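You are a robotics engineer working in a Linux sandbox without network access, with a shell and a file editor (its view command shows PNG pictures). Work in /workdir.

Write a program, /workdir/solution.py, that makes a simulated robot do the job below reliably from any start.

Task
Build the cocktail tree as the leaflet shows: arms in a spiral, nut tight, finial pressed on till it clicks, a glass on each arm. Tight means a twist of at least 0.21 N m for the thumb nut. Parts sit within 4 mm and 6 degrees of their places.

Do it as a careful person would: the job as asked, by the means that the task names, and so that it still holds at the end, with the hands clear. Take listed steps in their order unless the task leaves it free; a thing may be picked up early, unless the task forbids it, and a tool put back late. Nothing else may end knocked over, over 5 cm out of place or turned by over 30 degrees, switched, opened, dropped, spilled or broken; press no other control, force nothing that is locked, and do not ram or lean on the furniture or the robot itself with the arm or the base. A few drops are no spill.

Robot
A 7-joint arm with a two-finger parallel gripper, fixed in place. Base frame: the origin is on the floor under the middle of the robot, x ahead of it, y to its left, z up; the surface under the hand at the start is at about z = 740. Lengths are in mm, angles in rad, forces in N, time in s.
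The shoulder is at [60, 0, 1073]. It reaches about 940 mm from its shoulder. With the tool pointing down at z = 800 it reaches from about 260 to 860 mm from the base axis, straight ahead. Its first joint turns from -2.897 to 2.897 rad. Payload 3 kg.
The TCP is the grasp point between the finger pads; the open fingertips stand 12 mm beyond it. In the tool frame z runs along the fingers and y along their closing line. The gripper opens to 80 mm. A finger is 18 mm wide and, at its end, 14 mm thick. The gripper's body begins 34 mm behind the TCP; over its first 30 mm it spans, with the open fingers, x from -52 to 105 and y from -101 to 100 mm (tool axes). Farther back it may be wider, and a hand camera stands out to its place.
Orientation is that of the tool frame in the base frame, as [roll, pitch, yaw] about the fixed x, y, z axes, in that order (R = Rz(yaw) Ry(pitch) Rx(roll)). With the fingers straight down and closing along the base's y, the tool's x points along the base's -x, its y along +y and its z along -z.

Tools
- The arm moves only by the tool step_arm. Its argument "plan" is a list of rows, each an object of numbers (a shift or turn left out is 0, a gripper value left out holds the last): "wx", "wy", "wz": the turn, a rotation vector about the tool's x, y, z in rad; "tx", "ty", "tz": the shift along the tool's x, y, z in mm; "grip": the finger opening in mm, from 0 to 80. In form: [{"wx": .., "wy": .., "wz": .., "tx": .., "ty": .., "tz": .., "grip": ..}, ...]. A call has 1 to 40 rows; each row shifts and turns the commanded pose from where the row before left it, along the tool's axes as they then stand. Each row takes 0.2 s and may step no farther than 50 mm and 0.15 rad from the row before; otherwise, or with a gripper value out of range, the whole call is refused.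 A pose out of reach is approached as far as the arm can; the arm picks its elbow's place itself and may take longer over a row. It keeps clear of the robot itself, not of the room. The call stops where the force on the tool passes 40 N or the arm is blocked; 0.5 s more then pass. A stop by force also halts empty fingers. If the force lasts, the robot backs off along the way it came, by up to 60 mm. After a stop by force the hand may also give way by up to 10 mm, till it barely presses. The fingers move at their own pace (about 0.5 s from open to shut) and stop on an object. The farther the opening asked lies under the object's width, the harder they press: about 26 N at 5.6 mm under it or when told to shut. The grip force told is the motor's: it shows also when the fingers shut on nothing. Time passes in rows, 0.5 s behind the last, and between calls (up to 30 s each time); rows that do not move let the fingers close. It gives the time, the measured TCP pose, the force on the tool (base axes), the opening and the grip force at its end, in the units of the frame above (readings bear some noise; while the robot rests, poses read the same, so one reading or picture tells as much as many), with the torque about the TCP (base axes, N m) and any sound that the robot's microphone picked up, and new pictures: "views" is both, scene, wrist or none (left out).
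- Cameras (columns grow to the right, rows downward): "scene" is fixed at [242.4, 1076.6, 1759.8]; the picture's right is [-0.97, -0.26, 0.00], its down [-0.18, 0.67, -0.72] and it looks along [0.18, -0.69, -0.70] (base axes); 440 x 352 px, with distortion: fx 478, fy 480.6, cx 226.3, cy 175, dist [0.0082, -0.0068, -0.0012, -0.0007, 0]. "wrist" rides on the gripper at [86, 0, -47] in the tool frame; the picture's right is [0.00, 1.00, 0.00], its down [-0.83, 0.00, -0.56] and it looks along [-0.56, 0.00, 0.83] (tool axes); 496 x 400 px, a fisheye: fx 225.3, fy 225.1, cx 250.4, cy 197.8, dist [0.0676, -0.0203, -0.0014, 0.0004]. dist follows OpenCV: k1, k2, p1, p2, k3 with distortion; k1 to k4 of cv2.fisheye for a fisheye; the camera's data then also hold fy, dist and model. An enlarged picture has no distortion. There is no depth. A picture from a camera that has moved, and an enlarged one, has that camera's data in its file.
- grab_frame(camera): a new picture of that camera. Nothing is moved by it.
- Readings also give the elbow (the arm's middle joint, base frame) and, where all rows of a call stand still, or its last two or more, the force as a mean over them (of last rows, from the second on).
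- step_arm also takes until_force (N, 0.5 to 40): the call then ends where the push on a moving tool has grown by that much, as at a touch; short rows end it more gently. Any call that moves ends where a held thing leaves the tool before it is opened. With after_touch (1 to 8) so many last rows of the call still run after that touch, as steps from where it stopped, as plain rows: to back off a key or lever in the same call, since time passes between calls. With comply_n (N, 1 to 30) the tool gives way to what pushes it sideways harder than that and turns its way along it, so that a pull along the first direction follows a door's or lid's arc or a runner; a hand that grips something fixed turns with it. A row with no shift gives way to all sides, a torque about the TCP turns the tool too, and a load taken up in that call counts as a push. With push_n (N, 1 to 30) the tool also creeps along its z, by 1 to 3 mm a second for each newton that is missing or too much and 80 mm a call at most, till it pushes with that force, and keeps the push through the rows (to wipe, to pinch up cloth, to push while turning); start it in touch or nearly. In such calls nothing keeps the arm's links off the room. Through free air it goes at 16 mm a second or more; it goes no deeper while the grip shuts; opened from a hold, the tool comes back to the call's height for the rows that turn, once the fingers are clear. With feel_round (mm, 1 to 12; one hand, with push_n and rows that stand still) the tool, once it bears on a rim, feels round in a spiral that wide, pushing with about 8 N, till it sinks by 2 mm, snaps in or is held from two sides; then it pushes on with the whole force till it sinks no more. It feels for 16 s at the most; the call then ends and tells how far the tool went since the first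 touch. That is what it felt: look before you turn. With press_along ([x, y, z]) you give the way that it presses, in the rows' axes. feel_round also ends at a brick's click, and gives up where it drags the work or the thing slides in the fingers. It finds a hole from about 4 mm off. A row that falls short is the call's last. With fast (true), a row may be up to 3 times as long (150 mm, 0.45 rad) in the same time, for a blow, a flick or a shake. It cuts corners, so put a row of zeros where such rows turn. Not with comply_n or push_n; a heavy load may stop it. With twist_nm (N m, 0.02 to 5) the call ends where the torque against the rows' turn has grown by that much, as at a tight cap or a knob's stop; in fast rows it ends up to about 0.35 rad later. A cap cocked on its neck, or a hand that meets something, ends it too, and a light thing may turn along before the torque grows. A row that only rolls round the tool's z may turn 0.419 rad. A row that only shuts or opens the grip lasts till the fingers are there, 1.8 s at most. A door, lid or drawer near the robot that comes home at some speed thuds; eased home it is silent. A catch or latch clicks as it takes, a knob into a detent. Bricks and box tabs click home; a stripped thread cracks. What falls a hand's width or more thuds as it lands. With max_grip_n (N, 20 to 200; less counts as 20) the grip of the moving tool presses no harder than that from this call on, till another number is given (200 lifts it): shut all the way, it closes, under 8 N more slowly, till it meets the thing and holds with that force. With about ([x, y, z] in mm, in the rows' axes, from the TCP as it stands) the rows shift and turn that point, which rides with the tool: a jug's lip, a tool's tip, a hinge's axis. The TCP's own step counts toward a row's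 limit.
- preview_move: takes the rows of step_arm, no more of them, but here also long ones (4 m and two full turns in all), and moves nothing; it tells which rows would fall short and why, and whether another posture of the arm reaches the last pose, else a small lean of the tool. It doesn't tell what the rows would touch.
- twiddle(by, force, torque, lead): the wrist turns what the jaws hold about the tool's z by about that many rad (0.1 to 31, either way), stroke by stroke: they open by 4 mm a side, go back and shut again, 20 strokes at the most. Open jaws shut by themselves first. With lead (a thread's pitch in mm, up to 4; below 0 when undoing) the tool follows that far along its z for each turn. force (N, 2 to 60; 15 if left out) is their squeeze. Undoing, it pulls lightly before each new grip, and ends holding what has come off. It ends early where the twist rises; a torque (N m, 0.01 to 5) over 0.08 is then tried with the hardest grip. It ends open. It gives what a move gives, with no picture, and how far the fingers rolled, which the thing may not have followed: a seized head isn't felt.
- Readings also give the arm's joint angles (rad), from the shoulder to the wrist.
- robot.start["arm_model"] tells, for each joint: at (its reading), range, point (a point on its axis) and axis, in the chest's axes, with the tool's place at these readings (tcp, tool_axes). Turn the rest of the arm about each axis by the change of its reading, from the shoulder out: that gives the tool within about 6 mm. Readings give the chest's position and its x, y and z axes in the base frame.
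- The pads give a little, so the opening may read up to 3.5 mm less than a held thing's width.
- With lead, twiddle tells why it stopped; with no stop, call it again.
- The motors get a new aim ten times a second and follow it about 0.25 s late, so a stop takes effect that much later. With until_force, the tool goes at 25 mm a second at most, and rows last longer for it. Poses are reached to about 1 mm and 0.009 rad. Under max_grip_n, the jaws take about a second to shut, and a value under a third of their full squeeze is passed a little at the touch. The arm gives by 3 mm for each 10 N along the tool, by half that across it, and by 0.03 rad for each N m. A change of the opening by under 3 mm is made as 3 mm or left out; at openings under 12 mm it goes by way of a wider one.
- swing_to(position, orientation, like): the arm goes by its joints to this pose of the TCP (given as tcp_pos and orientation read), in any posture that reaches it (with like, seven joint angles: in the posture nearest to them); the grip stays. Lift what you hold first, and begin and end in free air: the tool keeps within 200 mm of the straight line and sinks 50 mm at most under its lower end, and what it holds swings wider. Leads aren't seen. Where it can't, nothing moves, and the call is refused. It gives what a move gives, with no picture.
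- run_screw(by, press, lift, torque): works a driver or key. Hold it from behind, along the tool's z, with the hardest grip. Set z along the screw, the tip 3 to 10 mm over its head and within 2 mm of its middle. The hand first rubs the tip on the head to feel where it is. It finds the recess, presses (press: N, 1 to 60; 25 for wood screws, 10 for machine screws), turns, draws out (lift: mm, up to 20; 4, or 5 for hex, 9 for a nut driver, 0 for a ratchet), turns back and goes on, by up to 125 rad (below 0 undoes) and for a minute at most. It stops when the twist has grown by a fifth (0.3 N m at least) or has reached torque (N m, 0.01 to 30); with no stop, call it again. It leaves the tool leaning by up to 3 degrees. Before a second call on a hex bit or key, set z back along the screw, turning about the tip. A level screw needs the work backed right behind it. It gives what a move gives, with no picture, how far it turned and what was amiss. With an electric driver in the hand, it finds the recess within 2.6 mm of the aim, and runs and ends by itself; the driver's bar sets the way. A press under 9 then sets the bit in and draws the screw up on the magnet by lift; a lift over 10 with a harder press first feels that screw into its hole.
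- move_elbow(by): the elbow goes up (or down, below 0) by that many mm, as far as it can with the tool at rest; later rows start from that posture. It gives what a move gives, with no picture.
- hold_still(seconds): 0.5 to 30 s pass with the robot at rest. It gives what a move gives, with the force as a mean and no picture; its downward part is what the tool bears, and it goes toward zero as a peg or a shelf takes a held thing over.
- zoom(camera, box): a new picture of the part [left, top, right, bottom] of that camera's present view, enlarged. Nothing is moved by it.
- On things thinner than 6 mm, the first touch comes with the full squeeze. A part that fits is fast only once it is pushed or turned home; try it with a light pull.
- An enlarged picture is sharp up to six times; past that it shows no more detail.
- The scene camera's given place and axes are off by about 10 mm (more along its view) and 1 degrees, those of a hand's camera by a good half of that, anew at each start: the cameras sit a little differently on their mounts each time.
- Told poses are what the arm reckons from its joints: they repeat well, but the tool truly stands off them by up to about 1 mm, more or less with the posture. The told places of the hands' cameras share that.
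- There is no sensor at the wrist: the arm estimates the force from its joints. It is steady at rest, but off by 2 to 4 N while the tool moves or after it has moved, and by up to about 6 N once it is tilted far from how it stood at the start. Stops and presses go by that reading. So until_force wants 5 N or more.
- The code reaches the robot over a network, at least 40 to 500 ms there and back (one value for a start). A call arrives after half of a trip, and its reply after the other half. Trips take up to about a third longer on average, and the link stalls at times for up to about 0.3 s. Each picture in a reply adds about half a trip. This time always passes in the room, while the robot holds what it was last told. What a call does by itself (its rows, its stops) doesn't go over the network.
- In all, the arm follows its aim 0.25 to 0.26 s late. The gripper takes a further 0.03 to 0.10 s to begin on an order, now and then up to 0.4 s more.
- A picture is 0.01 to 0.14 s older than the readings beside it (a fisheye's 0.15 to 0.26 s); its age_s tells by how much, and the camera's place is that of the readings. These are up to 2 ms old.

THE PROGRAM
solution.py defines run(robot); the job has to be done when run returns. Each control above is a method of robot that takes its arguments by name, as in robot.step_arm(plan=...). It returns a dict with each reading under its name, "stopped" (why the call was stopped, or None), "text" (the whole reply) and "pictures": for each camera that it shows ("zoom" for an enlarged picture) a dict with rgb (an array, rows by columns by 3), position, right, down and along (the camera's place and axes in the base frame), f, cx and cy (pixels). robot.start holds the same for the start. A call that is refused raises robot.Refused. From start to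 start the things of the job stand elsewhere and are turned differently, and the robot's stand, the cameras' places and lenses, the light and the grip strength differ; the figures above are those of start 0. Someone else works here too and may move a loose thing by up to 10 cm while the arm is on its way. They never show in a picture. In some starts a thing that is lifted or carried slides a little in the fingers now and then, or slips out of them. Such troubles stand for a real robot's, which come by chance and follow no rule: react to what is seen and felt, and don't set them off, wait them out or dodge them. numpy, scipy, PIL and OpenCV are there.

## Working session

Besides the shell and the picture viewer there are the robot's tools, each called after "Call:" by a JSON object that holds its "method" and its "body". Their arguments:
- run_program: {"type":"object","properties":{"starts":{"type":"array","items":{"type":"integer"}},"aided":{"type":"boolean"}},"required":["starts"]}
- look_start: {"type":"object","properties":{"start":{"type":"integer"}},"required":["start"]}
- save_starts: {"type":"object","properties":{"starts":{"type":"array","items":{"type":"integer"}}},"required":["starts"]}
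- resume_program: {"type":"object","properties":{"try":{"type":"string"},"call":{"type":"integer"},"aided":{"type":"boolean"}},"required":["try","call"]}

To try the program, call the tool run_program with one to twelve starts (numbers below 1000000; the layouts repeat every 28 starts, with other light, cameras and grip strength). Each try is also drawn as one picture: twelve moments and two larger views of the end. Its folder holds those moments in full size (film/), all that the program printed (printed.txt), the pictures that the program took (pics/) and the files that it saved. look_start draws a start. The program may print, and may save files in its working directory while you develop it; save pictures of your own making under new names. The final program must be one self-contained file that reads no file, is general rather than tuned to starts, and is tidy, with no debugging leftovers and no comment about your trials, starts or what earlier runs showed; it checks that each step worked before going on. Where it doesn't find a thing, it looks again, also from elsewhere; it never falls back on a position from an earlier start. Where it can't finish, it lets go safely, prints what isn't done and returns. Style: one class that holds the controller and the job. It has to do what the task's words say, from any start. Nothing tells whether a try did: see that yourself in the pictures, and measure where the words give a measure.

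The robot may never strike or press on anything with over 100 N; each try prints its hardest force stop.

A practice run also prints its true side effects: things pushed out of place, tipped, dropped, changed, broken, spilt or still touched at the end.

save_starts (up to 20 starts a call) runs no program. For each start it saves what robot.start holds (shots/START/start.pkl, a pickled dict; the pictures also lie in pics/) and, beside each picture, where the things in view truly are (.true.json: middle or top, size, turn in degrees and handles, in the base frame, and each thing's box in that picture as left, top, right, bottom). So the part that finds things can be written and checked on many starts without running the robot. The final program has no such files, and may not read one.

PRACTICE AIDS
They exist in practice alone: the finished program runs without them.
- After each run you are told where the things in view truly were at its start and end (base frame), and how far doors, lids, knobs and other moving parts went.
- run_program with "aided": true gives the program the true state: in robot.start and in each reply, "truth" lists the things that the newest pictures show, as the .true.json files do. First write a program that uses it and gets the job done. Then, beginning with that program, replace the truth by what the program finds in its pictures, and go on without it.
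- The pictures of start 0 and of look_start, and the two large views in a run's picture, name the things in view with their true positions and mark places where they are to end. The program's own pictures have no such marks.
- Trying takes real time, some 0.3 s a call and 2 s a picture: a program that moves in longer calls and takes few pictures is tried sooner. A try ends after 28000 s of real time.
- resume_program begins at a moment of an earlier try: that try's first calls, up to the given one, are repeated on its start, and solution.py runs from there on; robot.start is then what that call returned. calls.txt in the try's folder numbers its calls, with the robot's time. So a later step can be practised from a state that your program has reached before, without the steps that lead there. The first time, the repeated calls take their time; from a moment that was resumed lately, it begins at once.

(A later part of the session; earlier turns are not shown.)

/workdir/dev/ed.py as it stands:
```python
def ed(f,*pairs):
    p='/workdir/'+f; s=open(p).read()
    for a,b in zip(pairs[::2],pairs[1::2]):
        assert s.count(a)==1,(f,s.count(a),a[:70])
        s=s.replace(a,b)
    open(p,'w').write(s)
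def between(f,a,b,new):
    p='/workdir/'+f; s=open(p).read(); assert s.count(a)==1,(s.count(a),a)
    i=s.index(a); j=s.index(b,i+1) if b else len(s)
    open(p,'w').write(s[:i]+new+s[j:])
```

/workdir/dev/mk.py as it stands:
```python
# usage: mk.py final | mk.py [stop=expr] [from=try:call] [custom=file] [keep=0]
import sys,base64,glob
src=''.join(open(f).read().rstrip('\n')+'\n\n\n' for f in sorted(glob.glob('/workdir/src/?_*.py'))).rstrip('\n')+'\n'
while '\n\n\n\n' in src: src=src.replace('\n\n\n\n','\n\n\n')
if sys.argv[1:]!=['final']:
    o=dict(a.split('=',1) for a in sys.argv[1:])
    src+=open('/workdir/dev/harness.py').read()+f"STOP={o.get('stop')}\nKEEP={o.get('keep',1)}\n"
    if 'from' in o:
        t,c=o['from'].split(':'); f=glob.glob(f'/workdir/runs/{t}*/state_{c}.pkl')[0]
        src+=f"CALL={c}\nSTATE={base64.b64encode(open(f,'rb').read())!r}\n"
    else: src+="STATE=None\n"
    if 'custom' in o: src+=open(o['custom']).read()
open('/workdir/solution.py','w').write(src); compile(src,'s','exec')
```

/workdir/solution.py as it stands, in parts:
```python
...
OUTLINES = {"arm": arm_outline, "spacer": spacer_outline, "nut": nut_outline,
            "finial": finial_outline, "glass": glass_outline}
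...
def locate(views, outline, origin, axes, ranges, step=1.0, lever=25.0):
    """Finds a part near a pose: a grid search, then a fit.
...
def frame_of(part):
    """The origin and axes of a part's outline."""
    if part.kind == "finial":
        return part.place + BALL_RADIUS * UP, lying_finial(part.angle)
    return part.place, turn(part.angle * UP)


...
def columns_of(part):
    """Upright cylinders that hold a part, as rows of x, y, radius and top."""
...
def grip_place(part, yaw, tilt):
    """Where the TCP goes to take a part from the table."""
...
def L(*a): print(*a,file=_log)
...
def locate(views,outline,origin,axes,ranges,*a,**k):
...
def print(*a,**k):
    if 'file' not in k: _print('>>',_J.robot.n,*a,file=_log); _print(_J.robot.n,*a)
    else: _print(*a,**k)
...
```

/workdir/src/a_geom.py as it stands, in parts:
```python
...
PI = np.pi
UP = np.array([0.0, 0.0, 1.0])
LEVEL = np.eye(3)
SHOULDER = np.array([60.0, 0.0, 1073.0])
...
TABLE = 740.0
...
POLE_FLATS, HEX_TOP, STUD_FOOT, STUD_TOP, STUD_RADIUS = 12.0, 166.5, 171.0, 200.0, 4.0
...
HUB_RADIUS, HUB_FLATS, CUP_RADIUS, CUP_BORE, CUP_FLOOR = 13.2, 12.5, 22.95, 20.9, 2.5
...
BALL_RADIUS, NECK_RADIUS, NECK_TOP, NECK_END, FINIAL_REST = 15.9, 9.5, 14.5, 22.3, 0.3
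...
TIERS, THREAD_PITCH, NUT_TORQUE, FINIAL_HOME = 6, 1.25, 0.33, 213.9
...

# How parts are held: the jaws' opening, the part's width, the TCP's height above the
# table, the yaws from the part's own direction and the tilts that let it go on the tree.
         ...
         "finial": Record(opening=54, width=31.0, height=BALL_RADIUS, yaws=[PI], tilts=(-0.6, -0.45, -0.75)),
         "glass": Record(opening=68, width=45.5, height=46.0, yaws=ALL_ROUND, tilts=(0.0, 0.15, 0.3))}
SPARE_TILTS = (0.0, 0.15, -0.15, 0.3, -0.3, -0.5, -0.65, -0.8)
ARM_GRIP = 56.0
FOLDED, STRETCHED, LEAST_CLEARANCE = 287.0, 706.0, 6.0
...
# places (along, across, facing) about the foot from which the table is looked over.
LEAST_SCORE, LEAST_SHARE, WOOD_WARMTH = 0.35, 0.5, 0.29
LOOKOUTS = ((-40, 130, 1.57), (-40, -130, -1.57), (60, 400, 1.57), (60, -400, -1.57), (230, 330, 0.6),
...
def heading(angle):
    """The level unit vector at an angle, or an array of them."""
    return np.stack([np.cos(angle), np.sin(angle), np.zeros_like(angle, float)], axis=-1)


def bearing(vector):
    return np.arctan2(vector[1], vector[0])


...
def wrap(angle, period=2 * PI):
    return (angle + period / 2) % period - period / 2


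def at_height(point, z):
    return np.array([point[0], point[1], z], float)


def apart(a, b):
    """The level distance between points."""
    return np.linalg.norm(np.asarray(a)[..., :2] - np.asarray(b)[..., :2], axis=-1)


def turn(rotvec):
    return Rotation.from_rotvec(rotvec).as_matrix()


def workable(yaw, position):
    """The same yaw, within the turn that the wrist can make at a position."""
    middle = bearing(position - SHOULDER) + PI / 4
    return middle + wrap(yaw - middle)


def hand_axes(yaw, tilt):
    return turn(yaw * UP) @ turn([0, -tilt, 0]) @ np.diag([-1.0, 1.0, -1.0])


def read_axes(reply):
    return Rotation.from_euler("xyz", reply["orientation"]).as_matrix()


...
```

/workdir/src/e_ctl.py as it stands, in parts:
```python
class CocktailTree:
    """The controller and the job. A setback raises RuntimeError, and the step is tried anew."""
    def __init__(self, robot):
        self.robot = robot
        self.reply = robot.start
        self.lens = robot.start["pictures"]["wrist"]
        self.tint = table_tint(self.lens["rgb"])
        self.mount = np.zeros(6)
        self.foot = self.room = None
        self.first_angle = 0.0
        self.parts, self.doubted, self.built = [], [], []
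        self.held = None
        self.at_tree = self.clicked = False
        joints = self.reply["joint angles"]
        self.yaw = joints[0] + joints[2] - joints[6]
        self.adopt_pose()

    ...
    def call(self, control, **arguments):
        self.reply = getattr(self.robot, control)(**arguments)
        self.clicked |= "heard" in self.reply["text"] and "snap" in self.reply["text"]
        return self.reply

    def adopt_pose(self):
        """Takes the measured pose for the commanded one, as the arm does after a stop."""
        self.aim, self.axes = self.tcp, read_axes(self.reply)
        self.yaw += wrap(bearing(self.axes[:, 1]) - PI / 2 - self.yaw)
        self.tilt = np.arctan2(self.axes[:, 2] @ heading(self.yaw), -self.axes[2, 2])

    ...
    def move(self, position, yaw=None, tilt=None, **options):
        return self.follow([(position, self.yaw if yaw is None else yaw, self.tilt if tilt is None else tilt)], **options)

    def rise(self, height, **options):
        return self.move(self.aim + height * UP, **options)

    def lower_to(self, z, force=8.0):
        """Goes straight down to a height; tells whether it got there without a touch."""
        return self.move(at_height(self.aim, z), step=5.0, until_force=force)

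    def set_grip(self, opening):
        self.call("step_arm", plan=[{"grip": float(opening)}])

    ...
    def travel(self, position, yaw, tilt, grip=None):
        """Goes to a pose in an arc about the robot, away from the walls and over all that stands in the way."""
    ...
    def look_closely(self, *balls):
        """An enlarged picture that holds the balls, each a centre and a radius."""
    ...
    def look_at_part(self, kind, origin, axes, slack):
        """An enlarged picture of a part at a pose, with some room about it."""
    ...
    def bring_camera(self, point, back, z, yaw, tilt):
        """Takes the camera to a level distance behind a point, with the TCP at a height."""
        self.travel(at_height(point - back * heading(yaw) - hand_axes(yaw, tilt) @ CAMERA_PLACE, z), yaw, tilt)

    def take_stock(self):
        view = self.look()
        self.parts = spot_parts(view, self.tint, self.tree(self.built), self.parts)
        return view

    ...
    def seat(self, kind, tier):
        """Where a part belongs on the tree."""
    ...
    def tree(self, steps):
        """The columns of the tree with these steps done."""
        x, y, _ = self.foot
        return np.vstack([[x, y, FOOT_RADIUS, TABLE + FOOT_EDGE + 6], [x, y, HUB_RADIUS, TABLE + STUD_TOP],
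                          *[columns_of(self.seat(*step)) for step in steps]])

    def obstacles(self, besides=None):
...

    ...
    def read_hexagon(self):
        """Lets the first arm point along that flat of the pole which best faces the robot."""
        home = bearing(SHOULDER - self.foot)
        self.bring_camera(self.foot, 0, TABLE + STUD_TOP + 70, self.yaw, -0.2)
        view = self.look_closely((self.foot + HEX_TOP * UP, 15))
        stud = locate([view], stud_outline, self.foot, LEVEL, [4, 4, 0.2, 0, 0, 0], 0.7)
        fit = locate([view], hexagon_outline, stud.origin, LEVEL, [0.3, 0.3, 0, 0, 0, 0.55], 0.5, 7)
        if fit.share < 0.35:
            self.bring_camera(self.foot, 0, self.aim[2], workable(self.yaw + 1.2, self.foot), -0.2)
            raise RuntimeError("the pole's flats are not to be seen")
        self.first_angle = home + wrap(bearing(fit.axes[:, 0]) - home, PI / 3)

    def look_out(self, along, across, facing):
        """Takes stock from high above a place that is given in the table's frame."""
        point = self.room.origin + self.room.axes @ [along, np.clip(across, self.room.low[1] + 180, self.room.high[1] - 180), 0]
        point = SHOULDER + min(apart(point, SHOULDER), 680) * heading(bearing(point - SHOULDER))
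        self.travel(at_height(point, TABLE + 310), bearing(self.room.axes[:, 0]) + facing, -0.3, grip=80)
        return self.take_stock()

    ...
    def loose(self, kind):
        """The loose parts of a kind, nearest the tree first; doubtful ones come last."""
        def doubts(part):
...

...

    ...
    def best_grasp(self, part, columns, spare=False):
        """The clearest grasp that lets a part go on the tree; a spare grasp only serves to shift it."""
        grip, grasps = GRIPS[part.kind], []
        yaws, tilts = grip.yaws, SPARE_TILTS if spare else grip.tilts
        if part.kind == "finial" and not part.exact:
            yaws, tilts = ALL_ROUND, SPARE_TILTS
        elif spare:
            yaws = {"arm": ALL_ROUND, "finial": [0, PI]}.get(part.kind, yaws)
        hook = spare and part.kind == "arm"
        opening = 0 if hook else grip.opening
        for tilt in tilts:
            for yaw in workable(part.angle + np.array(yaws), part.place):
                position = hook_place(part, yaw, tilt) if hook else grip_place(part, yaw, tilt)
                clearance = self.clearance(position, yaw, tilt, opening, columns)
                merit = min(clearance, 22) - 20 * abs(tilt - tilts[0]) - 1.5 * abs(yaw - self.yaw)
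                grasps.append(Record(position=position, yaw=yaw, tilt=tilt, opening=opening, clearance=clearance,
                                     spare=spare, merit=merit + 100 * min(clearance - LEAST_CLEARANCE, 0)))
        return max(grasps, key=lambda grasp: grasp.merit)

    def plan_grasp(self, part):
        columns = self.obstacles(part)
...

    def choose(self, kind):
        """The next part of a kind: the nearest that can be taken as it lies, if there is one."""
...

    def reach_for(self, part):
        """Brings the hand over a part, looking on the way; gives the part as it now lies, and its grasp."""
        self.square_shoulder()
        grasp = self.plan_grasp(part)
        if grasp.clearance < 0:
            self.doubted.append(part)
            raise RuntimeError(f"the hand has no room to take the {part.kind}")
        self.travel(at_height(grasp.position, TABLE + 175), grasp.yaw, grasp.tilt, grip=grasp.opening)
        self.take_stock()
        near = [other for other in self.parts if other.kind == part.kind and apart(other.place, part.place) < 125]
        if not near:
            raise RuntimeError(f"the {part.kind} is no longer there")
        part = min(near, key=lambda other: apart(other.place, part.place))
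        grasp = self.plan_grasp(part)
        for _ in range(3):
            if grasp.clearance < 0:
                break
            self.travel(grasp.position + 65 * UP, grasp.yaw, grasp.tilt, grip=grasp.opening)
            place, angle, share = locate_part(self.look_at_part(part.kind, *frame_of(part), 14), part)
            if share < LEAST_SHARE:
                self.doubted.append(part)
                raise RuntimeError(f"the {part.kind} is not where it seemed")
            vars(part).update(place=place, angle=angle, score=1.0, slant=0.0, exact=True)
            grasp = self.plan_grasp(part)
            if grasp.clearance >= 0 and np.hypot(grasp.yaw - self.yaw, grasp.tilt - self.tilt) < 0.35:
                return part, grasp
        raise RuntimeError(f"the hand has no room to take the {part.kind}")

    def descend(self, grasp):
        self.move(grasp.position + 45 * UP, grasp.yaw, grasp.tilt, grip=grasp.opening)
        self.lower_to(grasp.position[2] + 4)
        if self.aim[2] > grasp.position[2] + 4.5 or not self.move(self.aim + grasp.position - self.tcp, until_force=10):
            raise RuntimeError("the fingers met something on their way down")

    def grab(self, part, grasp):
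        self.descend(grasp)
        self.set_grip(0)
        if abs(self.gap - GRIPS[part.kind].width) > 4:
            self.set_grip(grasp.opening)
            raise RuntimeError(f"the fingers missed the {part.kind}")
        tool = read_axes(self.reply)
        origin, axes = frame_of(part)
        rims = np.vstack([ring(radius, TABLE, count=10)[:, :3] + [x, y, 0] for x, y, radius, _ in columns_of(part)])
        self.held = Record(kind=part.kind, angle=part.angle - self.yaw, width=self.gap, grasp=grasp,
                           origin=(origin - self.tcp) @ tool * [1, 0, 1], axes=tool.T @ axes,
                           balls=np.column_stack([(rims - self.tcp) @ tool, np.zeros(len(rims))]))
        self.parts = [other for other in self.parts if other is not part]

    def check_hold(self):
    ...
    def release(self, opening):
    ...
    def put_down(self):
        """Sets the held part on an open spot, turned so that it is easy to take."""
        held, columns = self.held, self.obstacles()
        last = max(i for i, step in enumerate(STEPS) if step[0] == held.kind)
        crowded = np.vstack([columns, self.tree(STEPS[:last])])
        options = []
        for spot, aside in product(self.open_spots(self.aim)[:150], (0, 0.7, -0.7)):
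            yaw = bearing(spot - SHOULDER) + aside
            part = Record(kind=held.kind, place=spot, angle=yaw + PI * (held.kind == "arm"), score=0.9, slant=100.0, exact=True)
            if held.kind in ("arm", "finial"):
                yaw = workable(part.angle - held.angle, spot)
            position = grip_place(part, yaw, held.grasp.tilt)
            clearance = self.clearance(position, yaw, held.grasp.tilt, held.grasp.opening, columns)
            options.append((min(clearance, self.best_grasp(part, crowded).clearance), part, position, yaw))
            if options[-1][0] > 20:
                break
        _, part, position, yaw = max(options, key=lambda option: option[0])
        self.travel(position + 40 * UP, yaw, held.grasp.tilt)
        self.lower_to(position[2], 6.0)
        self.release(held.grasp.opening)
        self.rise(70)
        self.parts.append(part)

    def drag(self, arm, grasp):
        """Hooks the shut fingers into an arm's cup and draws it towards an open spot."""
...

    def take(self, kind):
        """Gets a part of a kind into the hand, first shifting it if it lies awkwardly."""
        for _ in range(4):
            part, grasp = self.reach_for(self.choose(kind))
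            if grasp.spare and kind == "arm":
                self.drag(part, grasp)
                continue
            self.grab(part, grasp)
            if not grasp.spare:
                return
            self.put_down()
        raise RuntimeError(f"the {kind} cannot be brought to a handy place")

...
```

View /workdir/v/a.png

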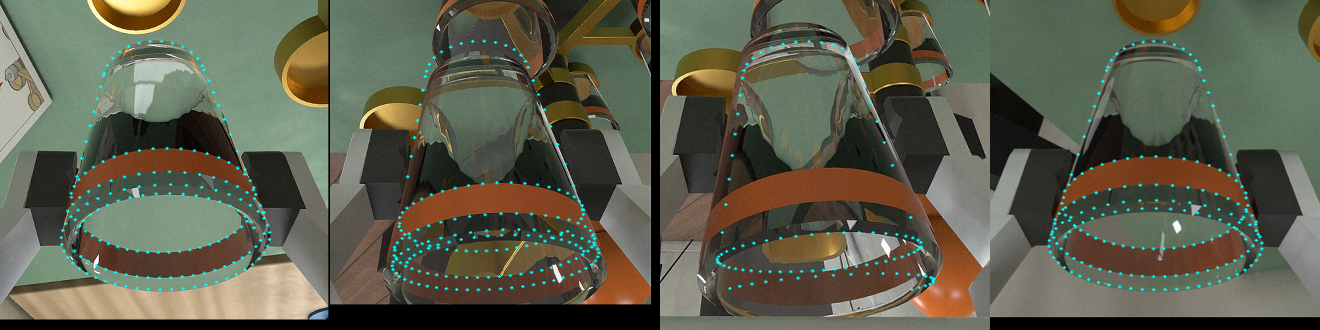

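```bash
cd /workdir; cat > /tmp/e.py <<'E'
exec(open('/workdir/dev/ed.py').read())
ed('src/a_geom.py','yaws=ALL_ROUND, tilts=(0.0, 0.15, 0.3))}','yaws=ALL_ROUND, tilts=(0.3, 0.45, 0.2))}',
 'LEAST_SCORE, LEAST_SHARE, WOOD_WARMTH = 0.35, 0.5, 0.29',
 'LEAST_SCORE, WOOD_WARMTH = 0.35, 0.29\nLEAST_SHARE = {"arm": 0.55, "spacer": 0.5, "nut": 0.55, "finial": 0.6, "glass": 0.56}')
ed('src/e_ctl.py',
'self.parts, self.doubted, self.built = [], [], []','self.parts, self.doubted, self.balked, self.built = [], [], [], []',
'''        self.reply = getattr(self.robot, control)(**arguments)
        self.clicked |= "heard" in self.reply["text"] and "snap" in self.reply["text"]
        return self.reply
''','''        self.reply = getattr(self.robot, control)(**arguments)
        self.clicked |= any(line.startswith("heard") and ("snap" in line or "click" in line)
                            for line in self.reply["text"].splitlines())
        return self.reply
''',
'''    def set_grip(self, opening):''','''    def settle(self, position, yaw, tilt):
        """Eases the hand to a pose close by and works off the arm's own error."""
        free = self.move(position, yaw, tilt, **({"until_force": 12} if position[2] < self.aim[2] - 8 else {}))
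        for _ in range(2):
            if free and apart(position, self.tcp) > 0.55:
                free = self.move(self.aim + 0.7 * (position - self.tcp).clip(-2, 2))
        self.check_hold()
        if not free:
            raise RuntimeError("the hand met something at the tree")

    def set_grip(self, opening):''',
'''        stud = locate([view], stud_outline, self.foot, LEVEL, [4, 4, 0.2, 0, 0, 0], 0.7)
        fit = locate([view], hexagon_outline, stud.origin, LEVEL, [0.3, 0.3, 0, 0, 0, 0.55], 0.5, 7)
        if fit.share < 0.35:''','''        fit = locate([view], pole_outline, self.foot, LEVEL, [4, 4, 0.2, 0, 0, 0.55], 0.45, 7)
        if fit.share < 0.62:''',
'''    def look_out(self, along''','''    def refind_tree(self):
        """Finds the tree's place and turn anew, in case it has been moved."""
        self.bring_camera(self.foot, 40, TABLE + 310, workable(self.yaw + 0.8, self.foot), 0.0)
        view = self.look_closely((self.foot, 180))
        rim = locate([view], foot_outline, self.foot, LEVEL, [112, 112, 0.5, 0, 0, 0], 4.0)
        if rim.share > 0.5:
            self.foot = at_height(rim.origin, TABLE)
        arms = [self.seat(*step) for step in self.built if step[0] == "arm"]
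        if not arms:
            return self.read_hexagon()
        fit = locate([view], arm_outline, *frame_of(arms[-1]), [3, 3, 3, 0, 0.05, 0.8], 2.0, 80)
        if fit.share > 0.45:
            self.first_angle += wrap(bearing(fit.axes[:, 0]) - arms[-1].angle)

    def look_out(self, along''',
'''                merit = min(clearance, 22) - 20 * abs(tilt - tilts[0]) - 1.5 * abs(yaw - self.yaw)
''','''                balks = sum(apart(other.position, position) < 15 and np.hypot(other.yaw - yaw, other.tilt - tilt) < 0.4
                            for other in self.balked)
                merit = min(clearance, 22) - 20 * abs(tilt - tilts[0]) - 1.5 * abs(yaw - self.yaw) - 30 * balks
''',
'if share < LEAST_SHARE:','if share < LEAST_SHARE[part.kind]:',
'''            raise RuntimeError("the fingers met something on their way down")''','''            self.balked.append(grasp)
            raise RuntimeError("the fingers met something on their way down")''',
'''            position = grip_place(part, yaw, held.grasp.tilt)
            clearance = self.clearance(position, yaw, held.grasp.tilt, held.grasp.opening, columns)
            options.append((min(clearance, self.best_grasp(part, crowded).clearance), part, position, yaw))
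''','''            pose = grip_place(part, yaw, held.grasp.tilt), yaw, held.grasp.tilt
            if held.kind == "glass":
                pose = self.holding_pose(spot - UP, yaw)
            clearance = self.clearance(*pose, held.grasp.opening, columns)
            options.append((min(clearance, self.best_grasp(part, crowded).clearance), part, pose))
''','''        _, part, position, yaw = max(options, key=lambda option: option[0])
        self.travel(position + 40 * UP, yaw, held.grasp.tilt)
''','''        _, part, (position, yaw, tilt) = max(options, key=lambda option: option[0])
        self.travel(position + 45 * UP, yaw, tilt)
''')
between('src/e_ctl.py','    def take(self, kind):',None,'''    def shift(self, part, grasp):
        """Brings a part that is under the hand to a handier place."""
        if grasp.spare and part.kind == "arm":
            self.drag(part, grasp)
        else:
            self.grab(part, grasp)
            self.put_down()

    def unblock(self, part):
        """Shifts the neighbour that is most in the way of taking a part."""
        def gain(other):
            rest = [columns_of(third) for third in self.parts if third is not part and third is not other]
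            columns = np.vstack([self.tree(self.built), *rest])
            return min(self.plan_grasp(other).clearance,
                       max(self.best_grasp(part, columns, spare).clearance for spare in (False, True)))

        near = [other for other in self.parts if other is not part and apart(other.place, part.place) < 220]
        if near:
            other = max(near, key=gain)
            if gain(other) > self.plan_grasp(part).clearance + 1:
                self.shift(*self.reach_for(other))

    def take(self, kind):
        """Gets a part of a kind into the hand, first shifting it if it lies awkwardly."""
        for _ in range(4):
            part = self.choose(kind)
            if self.plan_grasp(part).clearance < LEAST_CLEARANCE:
                self.unblock(part)
            part, grasp = self.reach_for(part)
            if not grasp.spare:
                return self.grab(part, grasp)
            self.shift(part, grasp)
        raise RuntimeError(f"the {kind} cannot be brought to a handy place")

    def make_room(self):
        """Shifts the parts that the growing tree would put out of the hand's reach."""
        for kind in GRIPS:
            turns = [i for i, step in enumerate(STEPS) if step[0] == kind]
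            for part, index in zip(self.loose(kind), turns):
                if kind == "finial" and apart(part.place, self.foot) < 260:
                    part, _ = self.reach_for(part)
                now, later = (max(self.best_grasp(part, self.tree(STEPS[:count]), spare).clearance
                                  for spare in (False, True)) for count in (0, index))
                if later < min(14, now - 1):
                    self.shift(*self.reach_for(part))

    # -------------------------------------------------------- building the tree

    def held_frame(self):
        tool = read_axes(self.reply)
        return self.tcp + tool @ self.held.origin, tool @ self.held.axes

    def look_in_hand(self):
        """Measures how the part sits between the fingers; one that sits badly is to be taken anew."""
        held = self.held
        origin, axes = self.held_frame()
        view = self.look_at_part(held.kind, origin, axes, 12)
        ranges, lever = ([5, 0.8, 6, 0.01, 0.12, 0.015], 50) if held.kind == "arm" else ([3, 0.8, 6, 0.02, 0.12, 0], 20)
        fit = locate([view], OUTLINES[held.kind], origin, axes, ranges, 1.2, lever)
        if fit.share < 0.72:
            wide = locate([view], OUTLINES[held.kind], origin, axes, np.array(ranges) * [3, 1, 3, 1, 3, 1], 1.8, lever)
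            fit = wide if wide.share > fit.share + 0.08 else fit
        if fit.share >= LEAST_SHARE[held.kind]:
            tool = read_axes(self.reply)
            held.origin, held.axes = (fit.origin - self.tcp) @ tool, tool.T @ fit.axes
        low, high = GRIPS[held.kind].leans
        if fit.share < LEAST_SHARE[held.kind] or not low < self.holding_pose(self.foot, 0.0)[2] < high:
            self.regrip()

    def regrip(self):
        self.held.astray = True
        raise RuntimeError(f"the {self.held.kind} sits badly in the fingers")

    def holding_pose(self, origin, yaw):
        """The hand pose that has the held part upright at a place; an arm takes its turn from yaw too."""
        tilt = np.arctan2(-self.held.axes[0, 2], -self.held.axes[2, 2])
        if self.held.kind == "arm":
            yaw -= wrap(bearing(hand_axes(0.0, tilt) @ self.held.axes[:, 0]) - PI)
        return origin - hand_axes(yaw, tilt) @ self.held.origin, yaw, tilt

    def align(self, origin, yaw):
        """Brings the held part upright to a place; the hand's own lean is allowed for too."""
        position, yaw, tilt = self.holding_pose(origin, yaw)
        self.settle(position, yaw, tilt, self.held.origin)

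    def sink(self, z, force):
        """Lowers the held part to a height or a touch; gives how far above that height it is."""
        self.lower_to(self.aim[2] + z - self.held_frame()[0][2], force)
        self.check_hold()
        return self.held_frame()[0][2] - z

    def threaded(self, z, force):
        """Lowers the held part along the pole, and gives the height at which it is then seen."""
        self.sink(z, force)
        self.look_in_hand()
        return self.held_frame()[0][2]

    def over_stud(self, yaw):
        """Measures the stud's place with the hand turned as it will be there, and brings the part over it."""
        position, turned, tilt = self.holding_pose(self.foot + (STUD_TOP + 28) * UP, yaw)
        self.bring_camera(self.foot, 15, position[2], turned, tilt)
        view = self.look_closely((self.foot + STUD_TOP * UP, 16))
        fit = locate([view], stud_outline, self.foot, LEVEL, [6, 6, 0.2, 0, 0, 0], 0.4)
        if fit.share < 0.62:
            self.refind_tree()
            raise RuntimeError("the stud is not where it was")
        self.foot = at_height(fit.origin, TABLE)
        self.at_tree = True
        self.move(*self.holding_pose(self.foot + (STUD_TOP + 28) * UP, yaw))
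        self.check_hold()
        self.look_in_hand()
        self.align(self.foot + (STUD_TOP + 4) * UP, yaw)

    def let_go(self, opening):
        self.release(opening)
        self.rise(60)

    def fit_arm(self, seat):
        yaw = workable(seat.angle + PI, self.foot)
        self.over_stud(yaw)
        if self.threaded(TABLE + STUD_FOOT + 3, 8.0) > TABLE + STUD_FOOT + 12:
            raise RuntimeError("the arm's hub caught on the stud")
        self.align(self.foot + (STUD_FOOT + 3) * UP, yaw)
        if self.threaded(max(TABLE + HEX_TOP - 7, seat.place[2] + 1), 10.0) > TABLE + HEX_TOP - 1.5:
            raise RuntimeError("the arm's hub caught on the pole")
        for _ in range(3):
            if self.sink(min(seat.place[2] + 0.5, self.held_frame()[0][2]), 12.0) < 4:
                break
            self.look_in_hand()
            self.align(at_height(self.foot, self.held_frame()[0][2] + 1), yaw)
        self.let_go(GRIPS["arm"].opening)

    def fit_spacer(self, seat):
        self.over_stud(bearing(self.foot - SHOULDER))
        self.lower_to(TABLE + STUD_TOP - 29.5, 10.0)
        self.check_hold()
        if self.held_frame()[0][2] > TABLE + STUD_FOOT + 3:
            raise RuntimeError("the spacer caught on the stud")
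        self.let_go(GRIPS["spacer"].opening)

    def fit_nut(self, seat):
        self.over_stud(bearing(self.foot - SHOULDER))
        if self.sink(seat.place[2] + 4, 7.0) > 9:
            raise RuntimeError("the nut caught on the stud")
        self.let_go(GRIPS["nut"].opening)

    def tighten(self, seat, nut):
        """Runs the nut down the stud until it stands the twist, and sees that it is home."""
        grip, yaw = GRIPS["nut"], bearing(self.foot - SHOULDER)
        position = at_height(nut.origin, max(nut.origin[2], seat.place[2]) + grip.height)
        self.travel(position + 60 * UP, yaw, 0.0, grip=grip.opening)
        self.settle(position, yaw, 0.0)
        for _ in range(4):
            stopped = self.call("twiddle", by=17, force=15, torque=NUT_TORQUE, lead=THREAD_PITCH)["stopped"]
            self.adopt_pose()
            if stopped:
                break
        tight = self.stands_twist()
        self.let_go(grip.opening)
        nut = self.find_on_tree(seat)
        if not tight or nut is None or nut.origin[2] > seat.place[2] + 3:
            raise RuntimeError("the nut is not tight yet")

    def stands_twist(self):
        return True

    def roomiest_yaw(self, origin, opening, columns):
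        """The yaw at which the hand is clearest of the columns while it has its part at a place."""
        def room(yaw):
            return self.clearance(*self.holding_pose(origin, yaw), opening, columns)

        yaw = max(workable(ALL_ROUND, origin), key=lambda yaw: min(room(yaw), 22) - abs(yaw - self.yaw))
        if room(yaw) < LEAST_CLEARANCE:
            self.regrip()
        return yaw

    def fit_finial(self, seat):
        home, opening = TABLE + FINIAL_HOME, GRIPS["finial"].opening
        above = self.foot + (STUD_TOP + NECK_END) * UP
        arms = np.vstack([columns_of(self.seat("arm", tier)) for tier in range(TIERS)])
        yaw = self.roomiest_yaw(at_height(self.foot, home), opening, arms)
        self.travel(*self.holding_pose(above + 22 * UP, yaw))
        self.at_tree, self.clicked = True, False
        for ahead, aside in ((0, 0), (1.5, 0), (-1.5, 0), (0, 1.5), (0, -1.5)):
            self.look_in_hand()
            self.align(above + ahead * heading(yaw) + aside * heading(yaw + PI / 2) + 4 * UP, yaw)
            if self.sink(home - 2, 8.0) < 6:
                break
            self.rise(8)
        else:
            self.refind_tree()
            raise RuntimeError("the finial caught on the stud")
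        if not self.clicked:
            self.sink(home - 12, 24.0)
        self.let_go(opening)

    def press_home(self, finial):
        """Presses the finial from above with the shut fingertips."""
        yaw, top = bearing(self.foot - SHOULDER), finial.origin + (BALL_RADIUS + 12) * UP
        self.travel(top + 30 * UP, yaw, 0.0, grip=0)
        self.settle(top + 12 * UP, yaw, 0.0)
        self.lower_to(top[2] - 16, 32.0)
        self.rise(50)
        if not self.clicked:
            raise RuntimeError("the finial does not click")

    def fit_glass(self, seat):
        yaw = self.roomiest_yaw(seat.place, 62, self.obstacles())
        self.travel(*self.holding_pose(seat.place + 62 * UP, yaw))
        view = self.look_closely((seat.place, CUP_RADIUS + 16))
        fit = locate([view], cup_outline, seat.place - CUP_FLOOR * UP, LEVEL, [10, 10, 1.5, 0.02, 0.02, 0], 1.2)
        if fit.share < 0.55:
            self.refind_tree()
            raise RuntimeError("the arm's cup is not where it should be")
        self.first_angle += wrap(bearing(fit.origin - self.foot) - seat.angle)
        floor = fit.origin + CUP_FLOOR * UP
        self.look_in_hand()
        yaw = self.roomiest_yaw(floor, 62, self.obstacles())
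        self.travel(*self.holding_pose(floor + 62 * UP, yaw))
        self.at_tree = True
        self.align(floor + 14 * UP, yaw)
        if self.sink(floor[2] - 1.5, 6.0) > 6:
            raise RuntimeError("the glass caught on the cup's rim")
        self.let_go(62)

    def find_on_tree(self, seat):
        """Looks for a part on its seat, from several sides if need be; gives its fit, or None."""
        origin = seat.place + {"finial": BALL_RADIUS, "nut": 4.0, "arm": 1.5}.get(seat.kind, 0.0) * UP
        axes = turn(seat.angle * UP)
        spin, lever = {"arm": (0.11, 50), "nut": (0.27, 15)}.get(seat.kind, (0, 25))
        for aside in (None, 0.0, 1.2, -1.2):
            if aside is not None:
                self.bring_camera(seat.place, 70, TABLE + STUD_TOP + 65, bearing(self.foot - SHOULDER) + aside, 0.0)
            view = self.look_at_part(seat.kind, origin, axes, 10)
            ranges = [2.5, 2.5, 6, 0, 0.1 * (seat.kind == "arm"), spin]
            fit = locate([view], OUTLINES[seat.kind], origin, axes, ranges, 1.3, lever)
            if fit.share > LEAST_SHARE[seat.kind] and np.linalg.norm(fit.origin - origin) < 6.5:
                return fit
        return None

    def do_step(self, kind, tier):
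        """Puts a part on the tree, unless an earlier attempt has left it there, and makes it fast."""
        fit = self.find_on_tree(self.seat(kind, tier)) if self.at_tree and self.held is None else None
        if fit is None:
            self.at_tree = False
            if self.held is None:
                self.take(kind)
            getattr(self, f"fit_{kind}")(self.seat(kind, tier))
            fit = self.find_on_tree(self.seat(kind, tier))
        if fit is None:
            self.refind_tree()
            raise RuntimeError(f"the {kind} is not on its seat")
        if kind == "arm":
            self.first_angle += wrap(bearing(fit.axes[:, 0]) - self.seat(kind, tier).angle)
        elif kind == "nut":
            self.tighten(self.seat(kind, tier), fit)
        elif kind == "finial" and not self.clicked:
            self.press_home(fit)
        self.at_tree = False
        self.built.append((kind, tier))

    # ---------------------------------------------------------------- the job

    def recover(self):
        """Draws the hand up and out of a setback, and looks at the table."""
        self.adopt_pose()
        if self.foot is None:
            return
        load = 0.0 if self.held is None else self.aim[2] - self.held_frame()[0][2] + 10
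        clear = STUD_TOP + 45 + load if apart(self.aim, self.foot) < 130 else 180
        self.rise(max(0.0, TABLE + clear - self.aim[2]))
        self.check_hold()
        if self.held is not None and self.held.astray:
            self.at_tree = False
            self.put_down()
        elif self.held is None and self.parts:
            self.take_stock()

    def persist(self, action, *arguments):
        for attempt in range(ATTEMPTS):
            try:
                if attempt:
                    self.recover()
                return action(*arguments)
            except (RuntimeError, self.robot.Refused) as setback:
                reason = setback
                print(f"Setback: {reason}.")
        raise RuntimeError(reason)

    def withdraw(self):
        """Sets down whatever is in the hand and draws the hand back from the table."""
        if self.held is not None:
            self.put_down()
        azimuth = bearing(self.foot - SHOULDER)
        self.travel(at_height(SHOULDER + 380 * heading(azimuth), TABLE + 320), azimuth, 0.0, grip=80)

    def build(self):
        try:
            for action in (self.find_foot, self.calibrate, self.read_hexagon, self.survey, self.make_room):
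                self.persist(action)
            for step in STEPS:
                self.persist(self.do_step, *step)
            print("The cocktail tree is built.")
        except RuntimeError as setback:
            missing = [kind if kind in ("nut", "finial") else f"{kind} {tier + 1}"
                       for kind, tier in STEPS if (kind, tier) not in self.built]
            print(f"Stopped, as {setback}. Not done: {', '.join(missing)}.")
        if self.foot is not None:
            try:
                self.persist(self.recover)
                self.persist(self.withdraw)
            except RuntimeError as setback:
                print(f"The hand is not clear, as {setback}.")


def run(robot):
    CocktailTree(robot).build()
''')
between('src/e_ctl.py','    def settle(self','    def set_grip','''    def settle(self, position, yaw, tilt, point=np.zeros(3)):
        """Eases the hand to a pose close by, and works off the arm's own error at a point of the tool frame."""
        goal = position + hand_axes(yaw, tilt) @ point
        free = self.move(position, yaw, tilt, **({"until_force": 12} if position[2] < self.aim[2] - 8 else {}))
        for _ in range(2):
            miss = goal - self.tcp - read_axes(self.reply) @ point
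            if free and np.linalg.norm(miss[:2]) > 0.55:
                free = self.move(self.aim + 0.7 * miss.clip(-2, 2))
        self.check_hold()
        if not free:
            raise RuntimeError("the hand met something at the tree")

''')
ed('src/e_ctl.py','''        """Brings the held part upright to a place; the hand's own lean is allowed for too."""
        position, yaw, tilt = self.holding_pose(origin, yaw)
        self.settle(position, yaw, tilt, self.held.origin)''','''        """Brings the held part upright to a place close by."""
        self.settle(*self.holding_pose(origin, yaw), self.held.origin)''',
'width=self.gap, grasp=grasp,','width=self.gap, grasp=grasp, astray=False,')
between('src/a_geom.py','# How parts are held','SPARE_TILTS','''# How parts are held: the jaws' opening, the part's width, the TCP's height above the table,
# the yaws from the part's own direction and the tilts at which it is taken for the tree,
# and the range of tilts at which the hand can set it on the tree.
ALL_ROUND = np.arange(24) * PI / 12
GRIPS = {
    "arm": Record(opening=30, width=7.5, height=15.0, yaws=[PI], tilts=(0.175, 0.26), leans=(0.08, 0.55)),
    "spacer": Record(opening=45, width=23.0, height=13.5, yaws=ALL_ROUND,
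                     tilts=(0.0, 0.15, -0.15, 0.3, -0.3, -0.45), leans=(-0.6, 0.55)),
    "nut": Record(opening=50, width=29.0, height=17.0, yaws=ALL_ROUND[1::2],
                  tilts=(0.0, 0.15, -0.15, 0.3, -0.3), leans=(-0.4, 0.4)),
    "finial": Record(opening=54, width=31.0, height=BALL_RADIUS, yaws=[PI], tilts=(-0.6, -0.45, -0.75), leans=(0.2, 1.0)),
    "glass": Record(opening=68, width=45.5, height=46.0, yaws=ALL_ROUND, tilts=(0.3, 0.45, 0.2), leans=(0.0, 0.7))}
''')
ed('src/a_geom.py','ARM_GRIP = 56.0','ARM_GRIP, ATTEMPTS = 56.0, 8')
E
python3 /tmp/e.py; cat > dev/c2.py <<'E'
def _st(self):
    def roll(a,**k):
        r=self.call('step_arm',plan=[{'wz':a},{},{},{}],**k); return r['moment'][2]
    y0=self.yaw
    base=[roll(0.03) for _ in range(3)]
    self.set_grip(0); m0=self.reply['moment'][2]; g=self.gap,self.reply['grip_force']
    out=[]
    for i in range(8):
        m=roll(0.025); out.append(m)
    self.adopt_pose()
    L('TORQUE base',base,'shut',m0,g,'curve',out,'rolled',round(y0-self.yaw,3))
    return True
CocktailTree.stands_twist=_st
E
python3 dev/mk.py custom=dev/c2.py keep=0; python3 -m pyflakes solution.py 2>/dev/null | head
```

```text
(no output)
```

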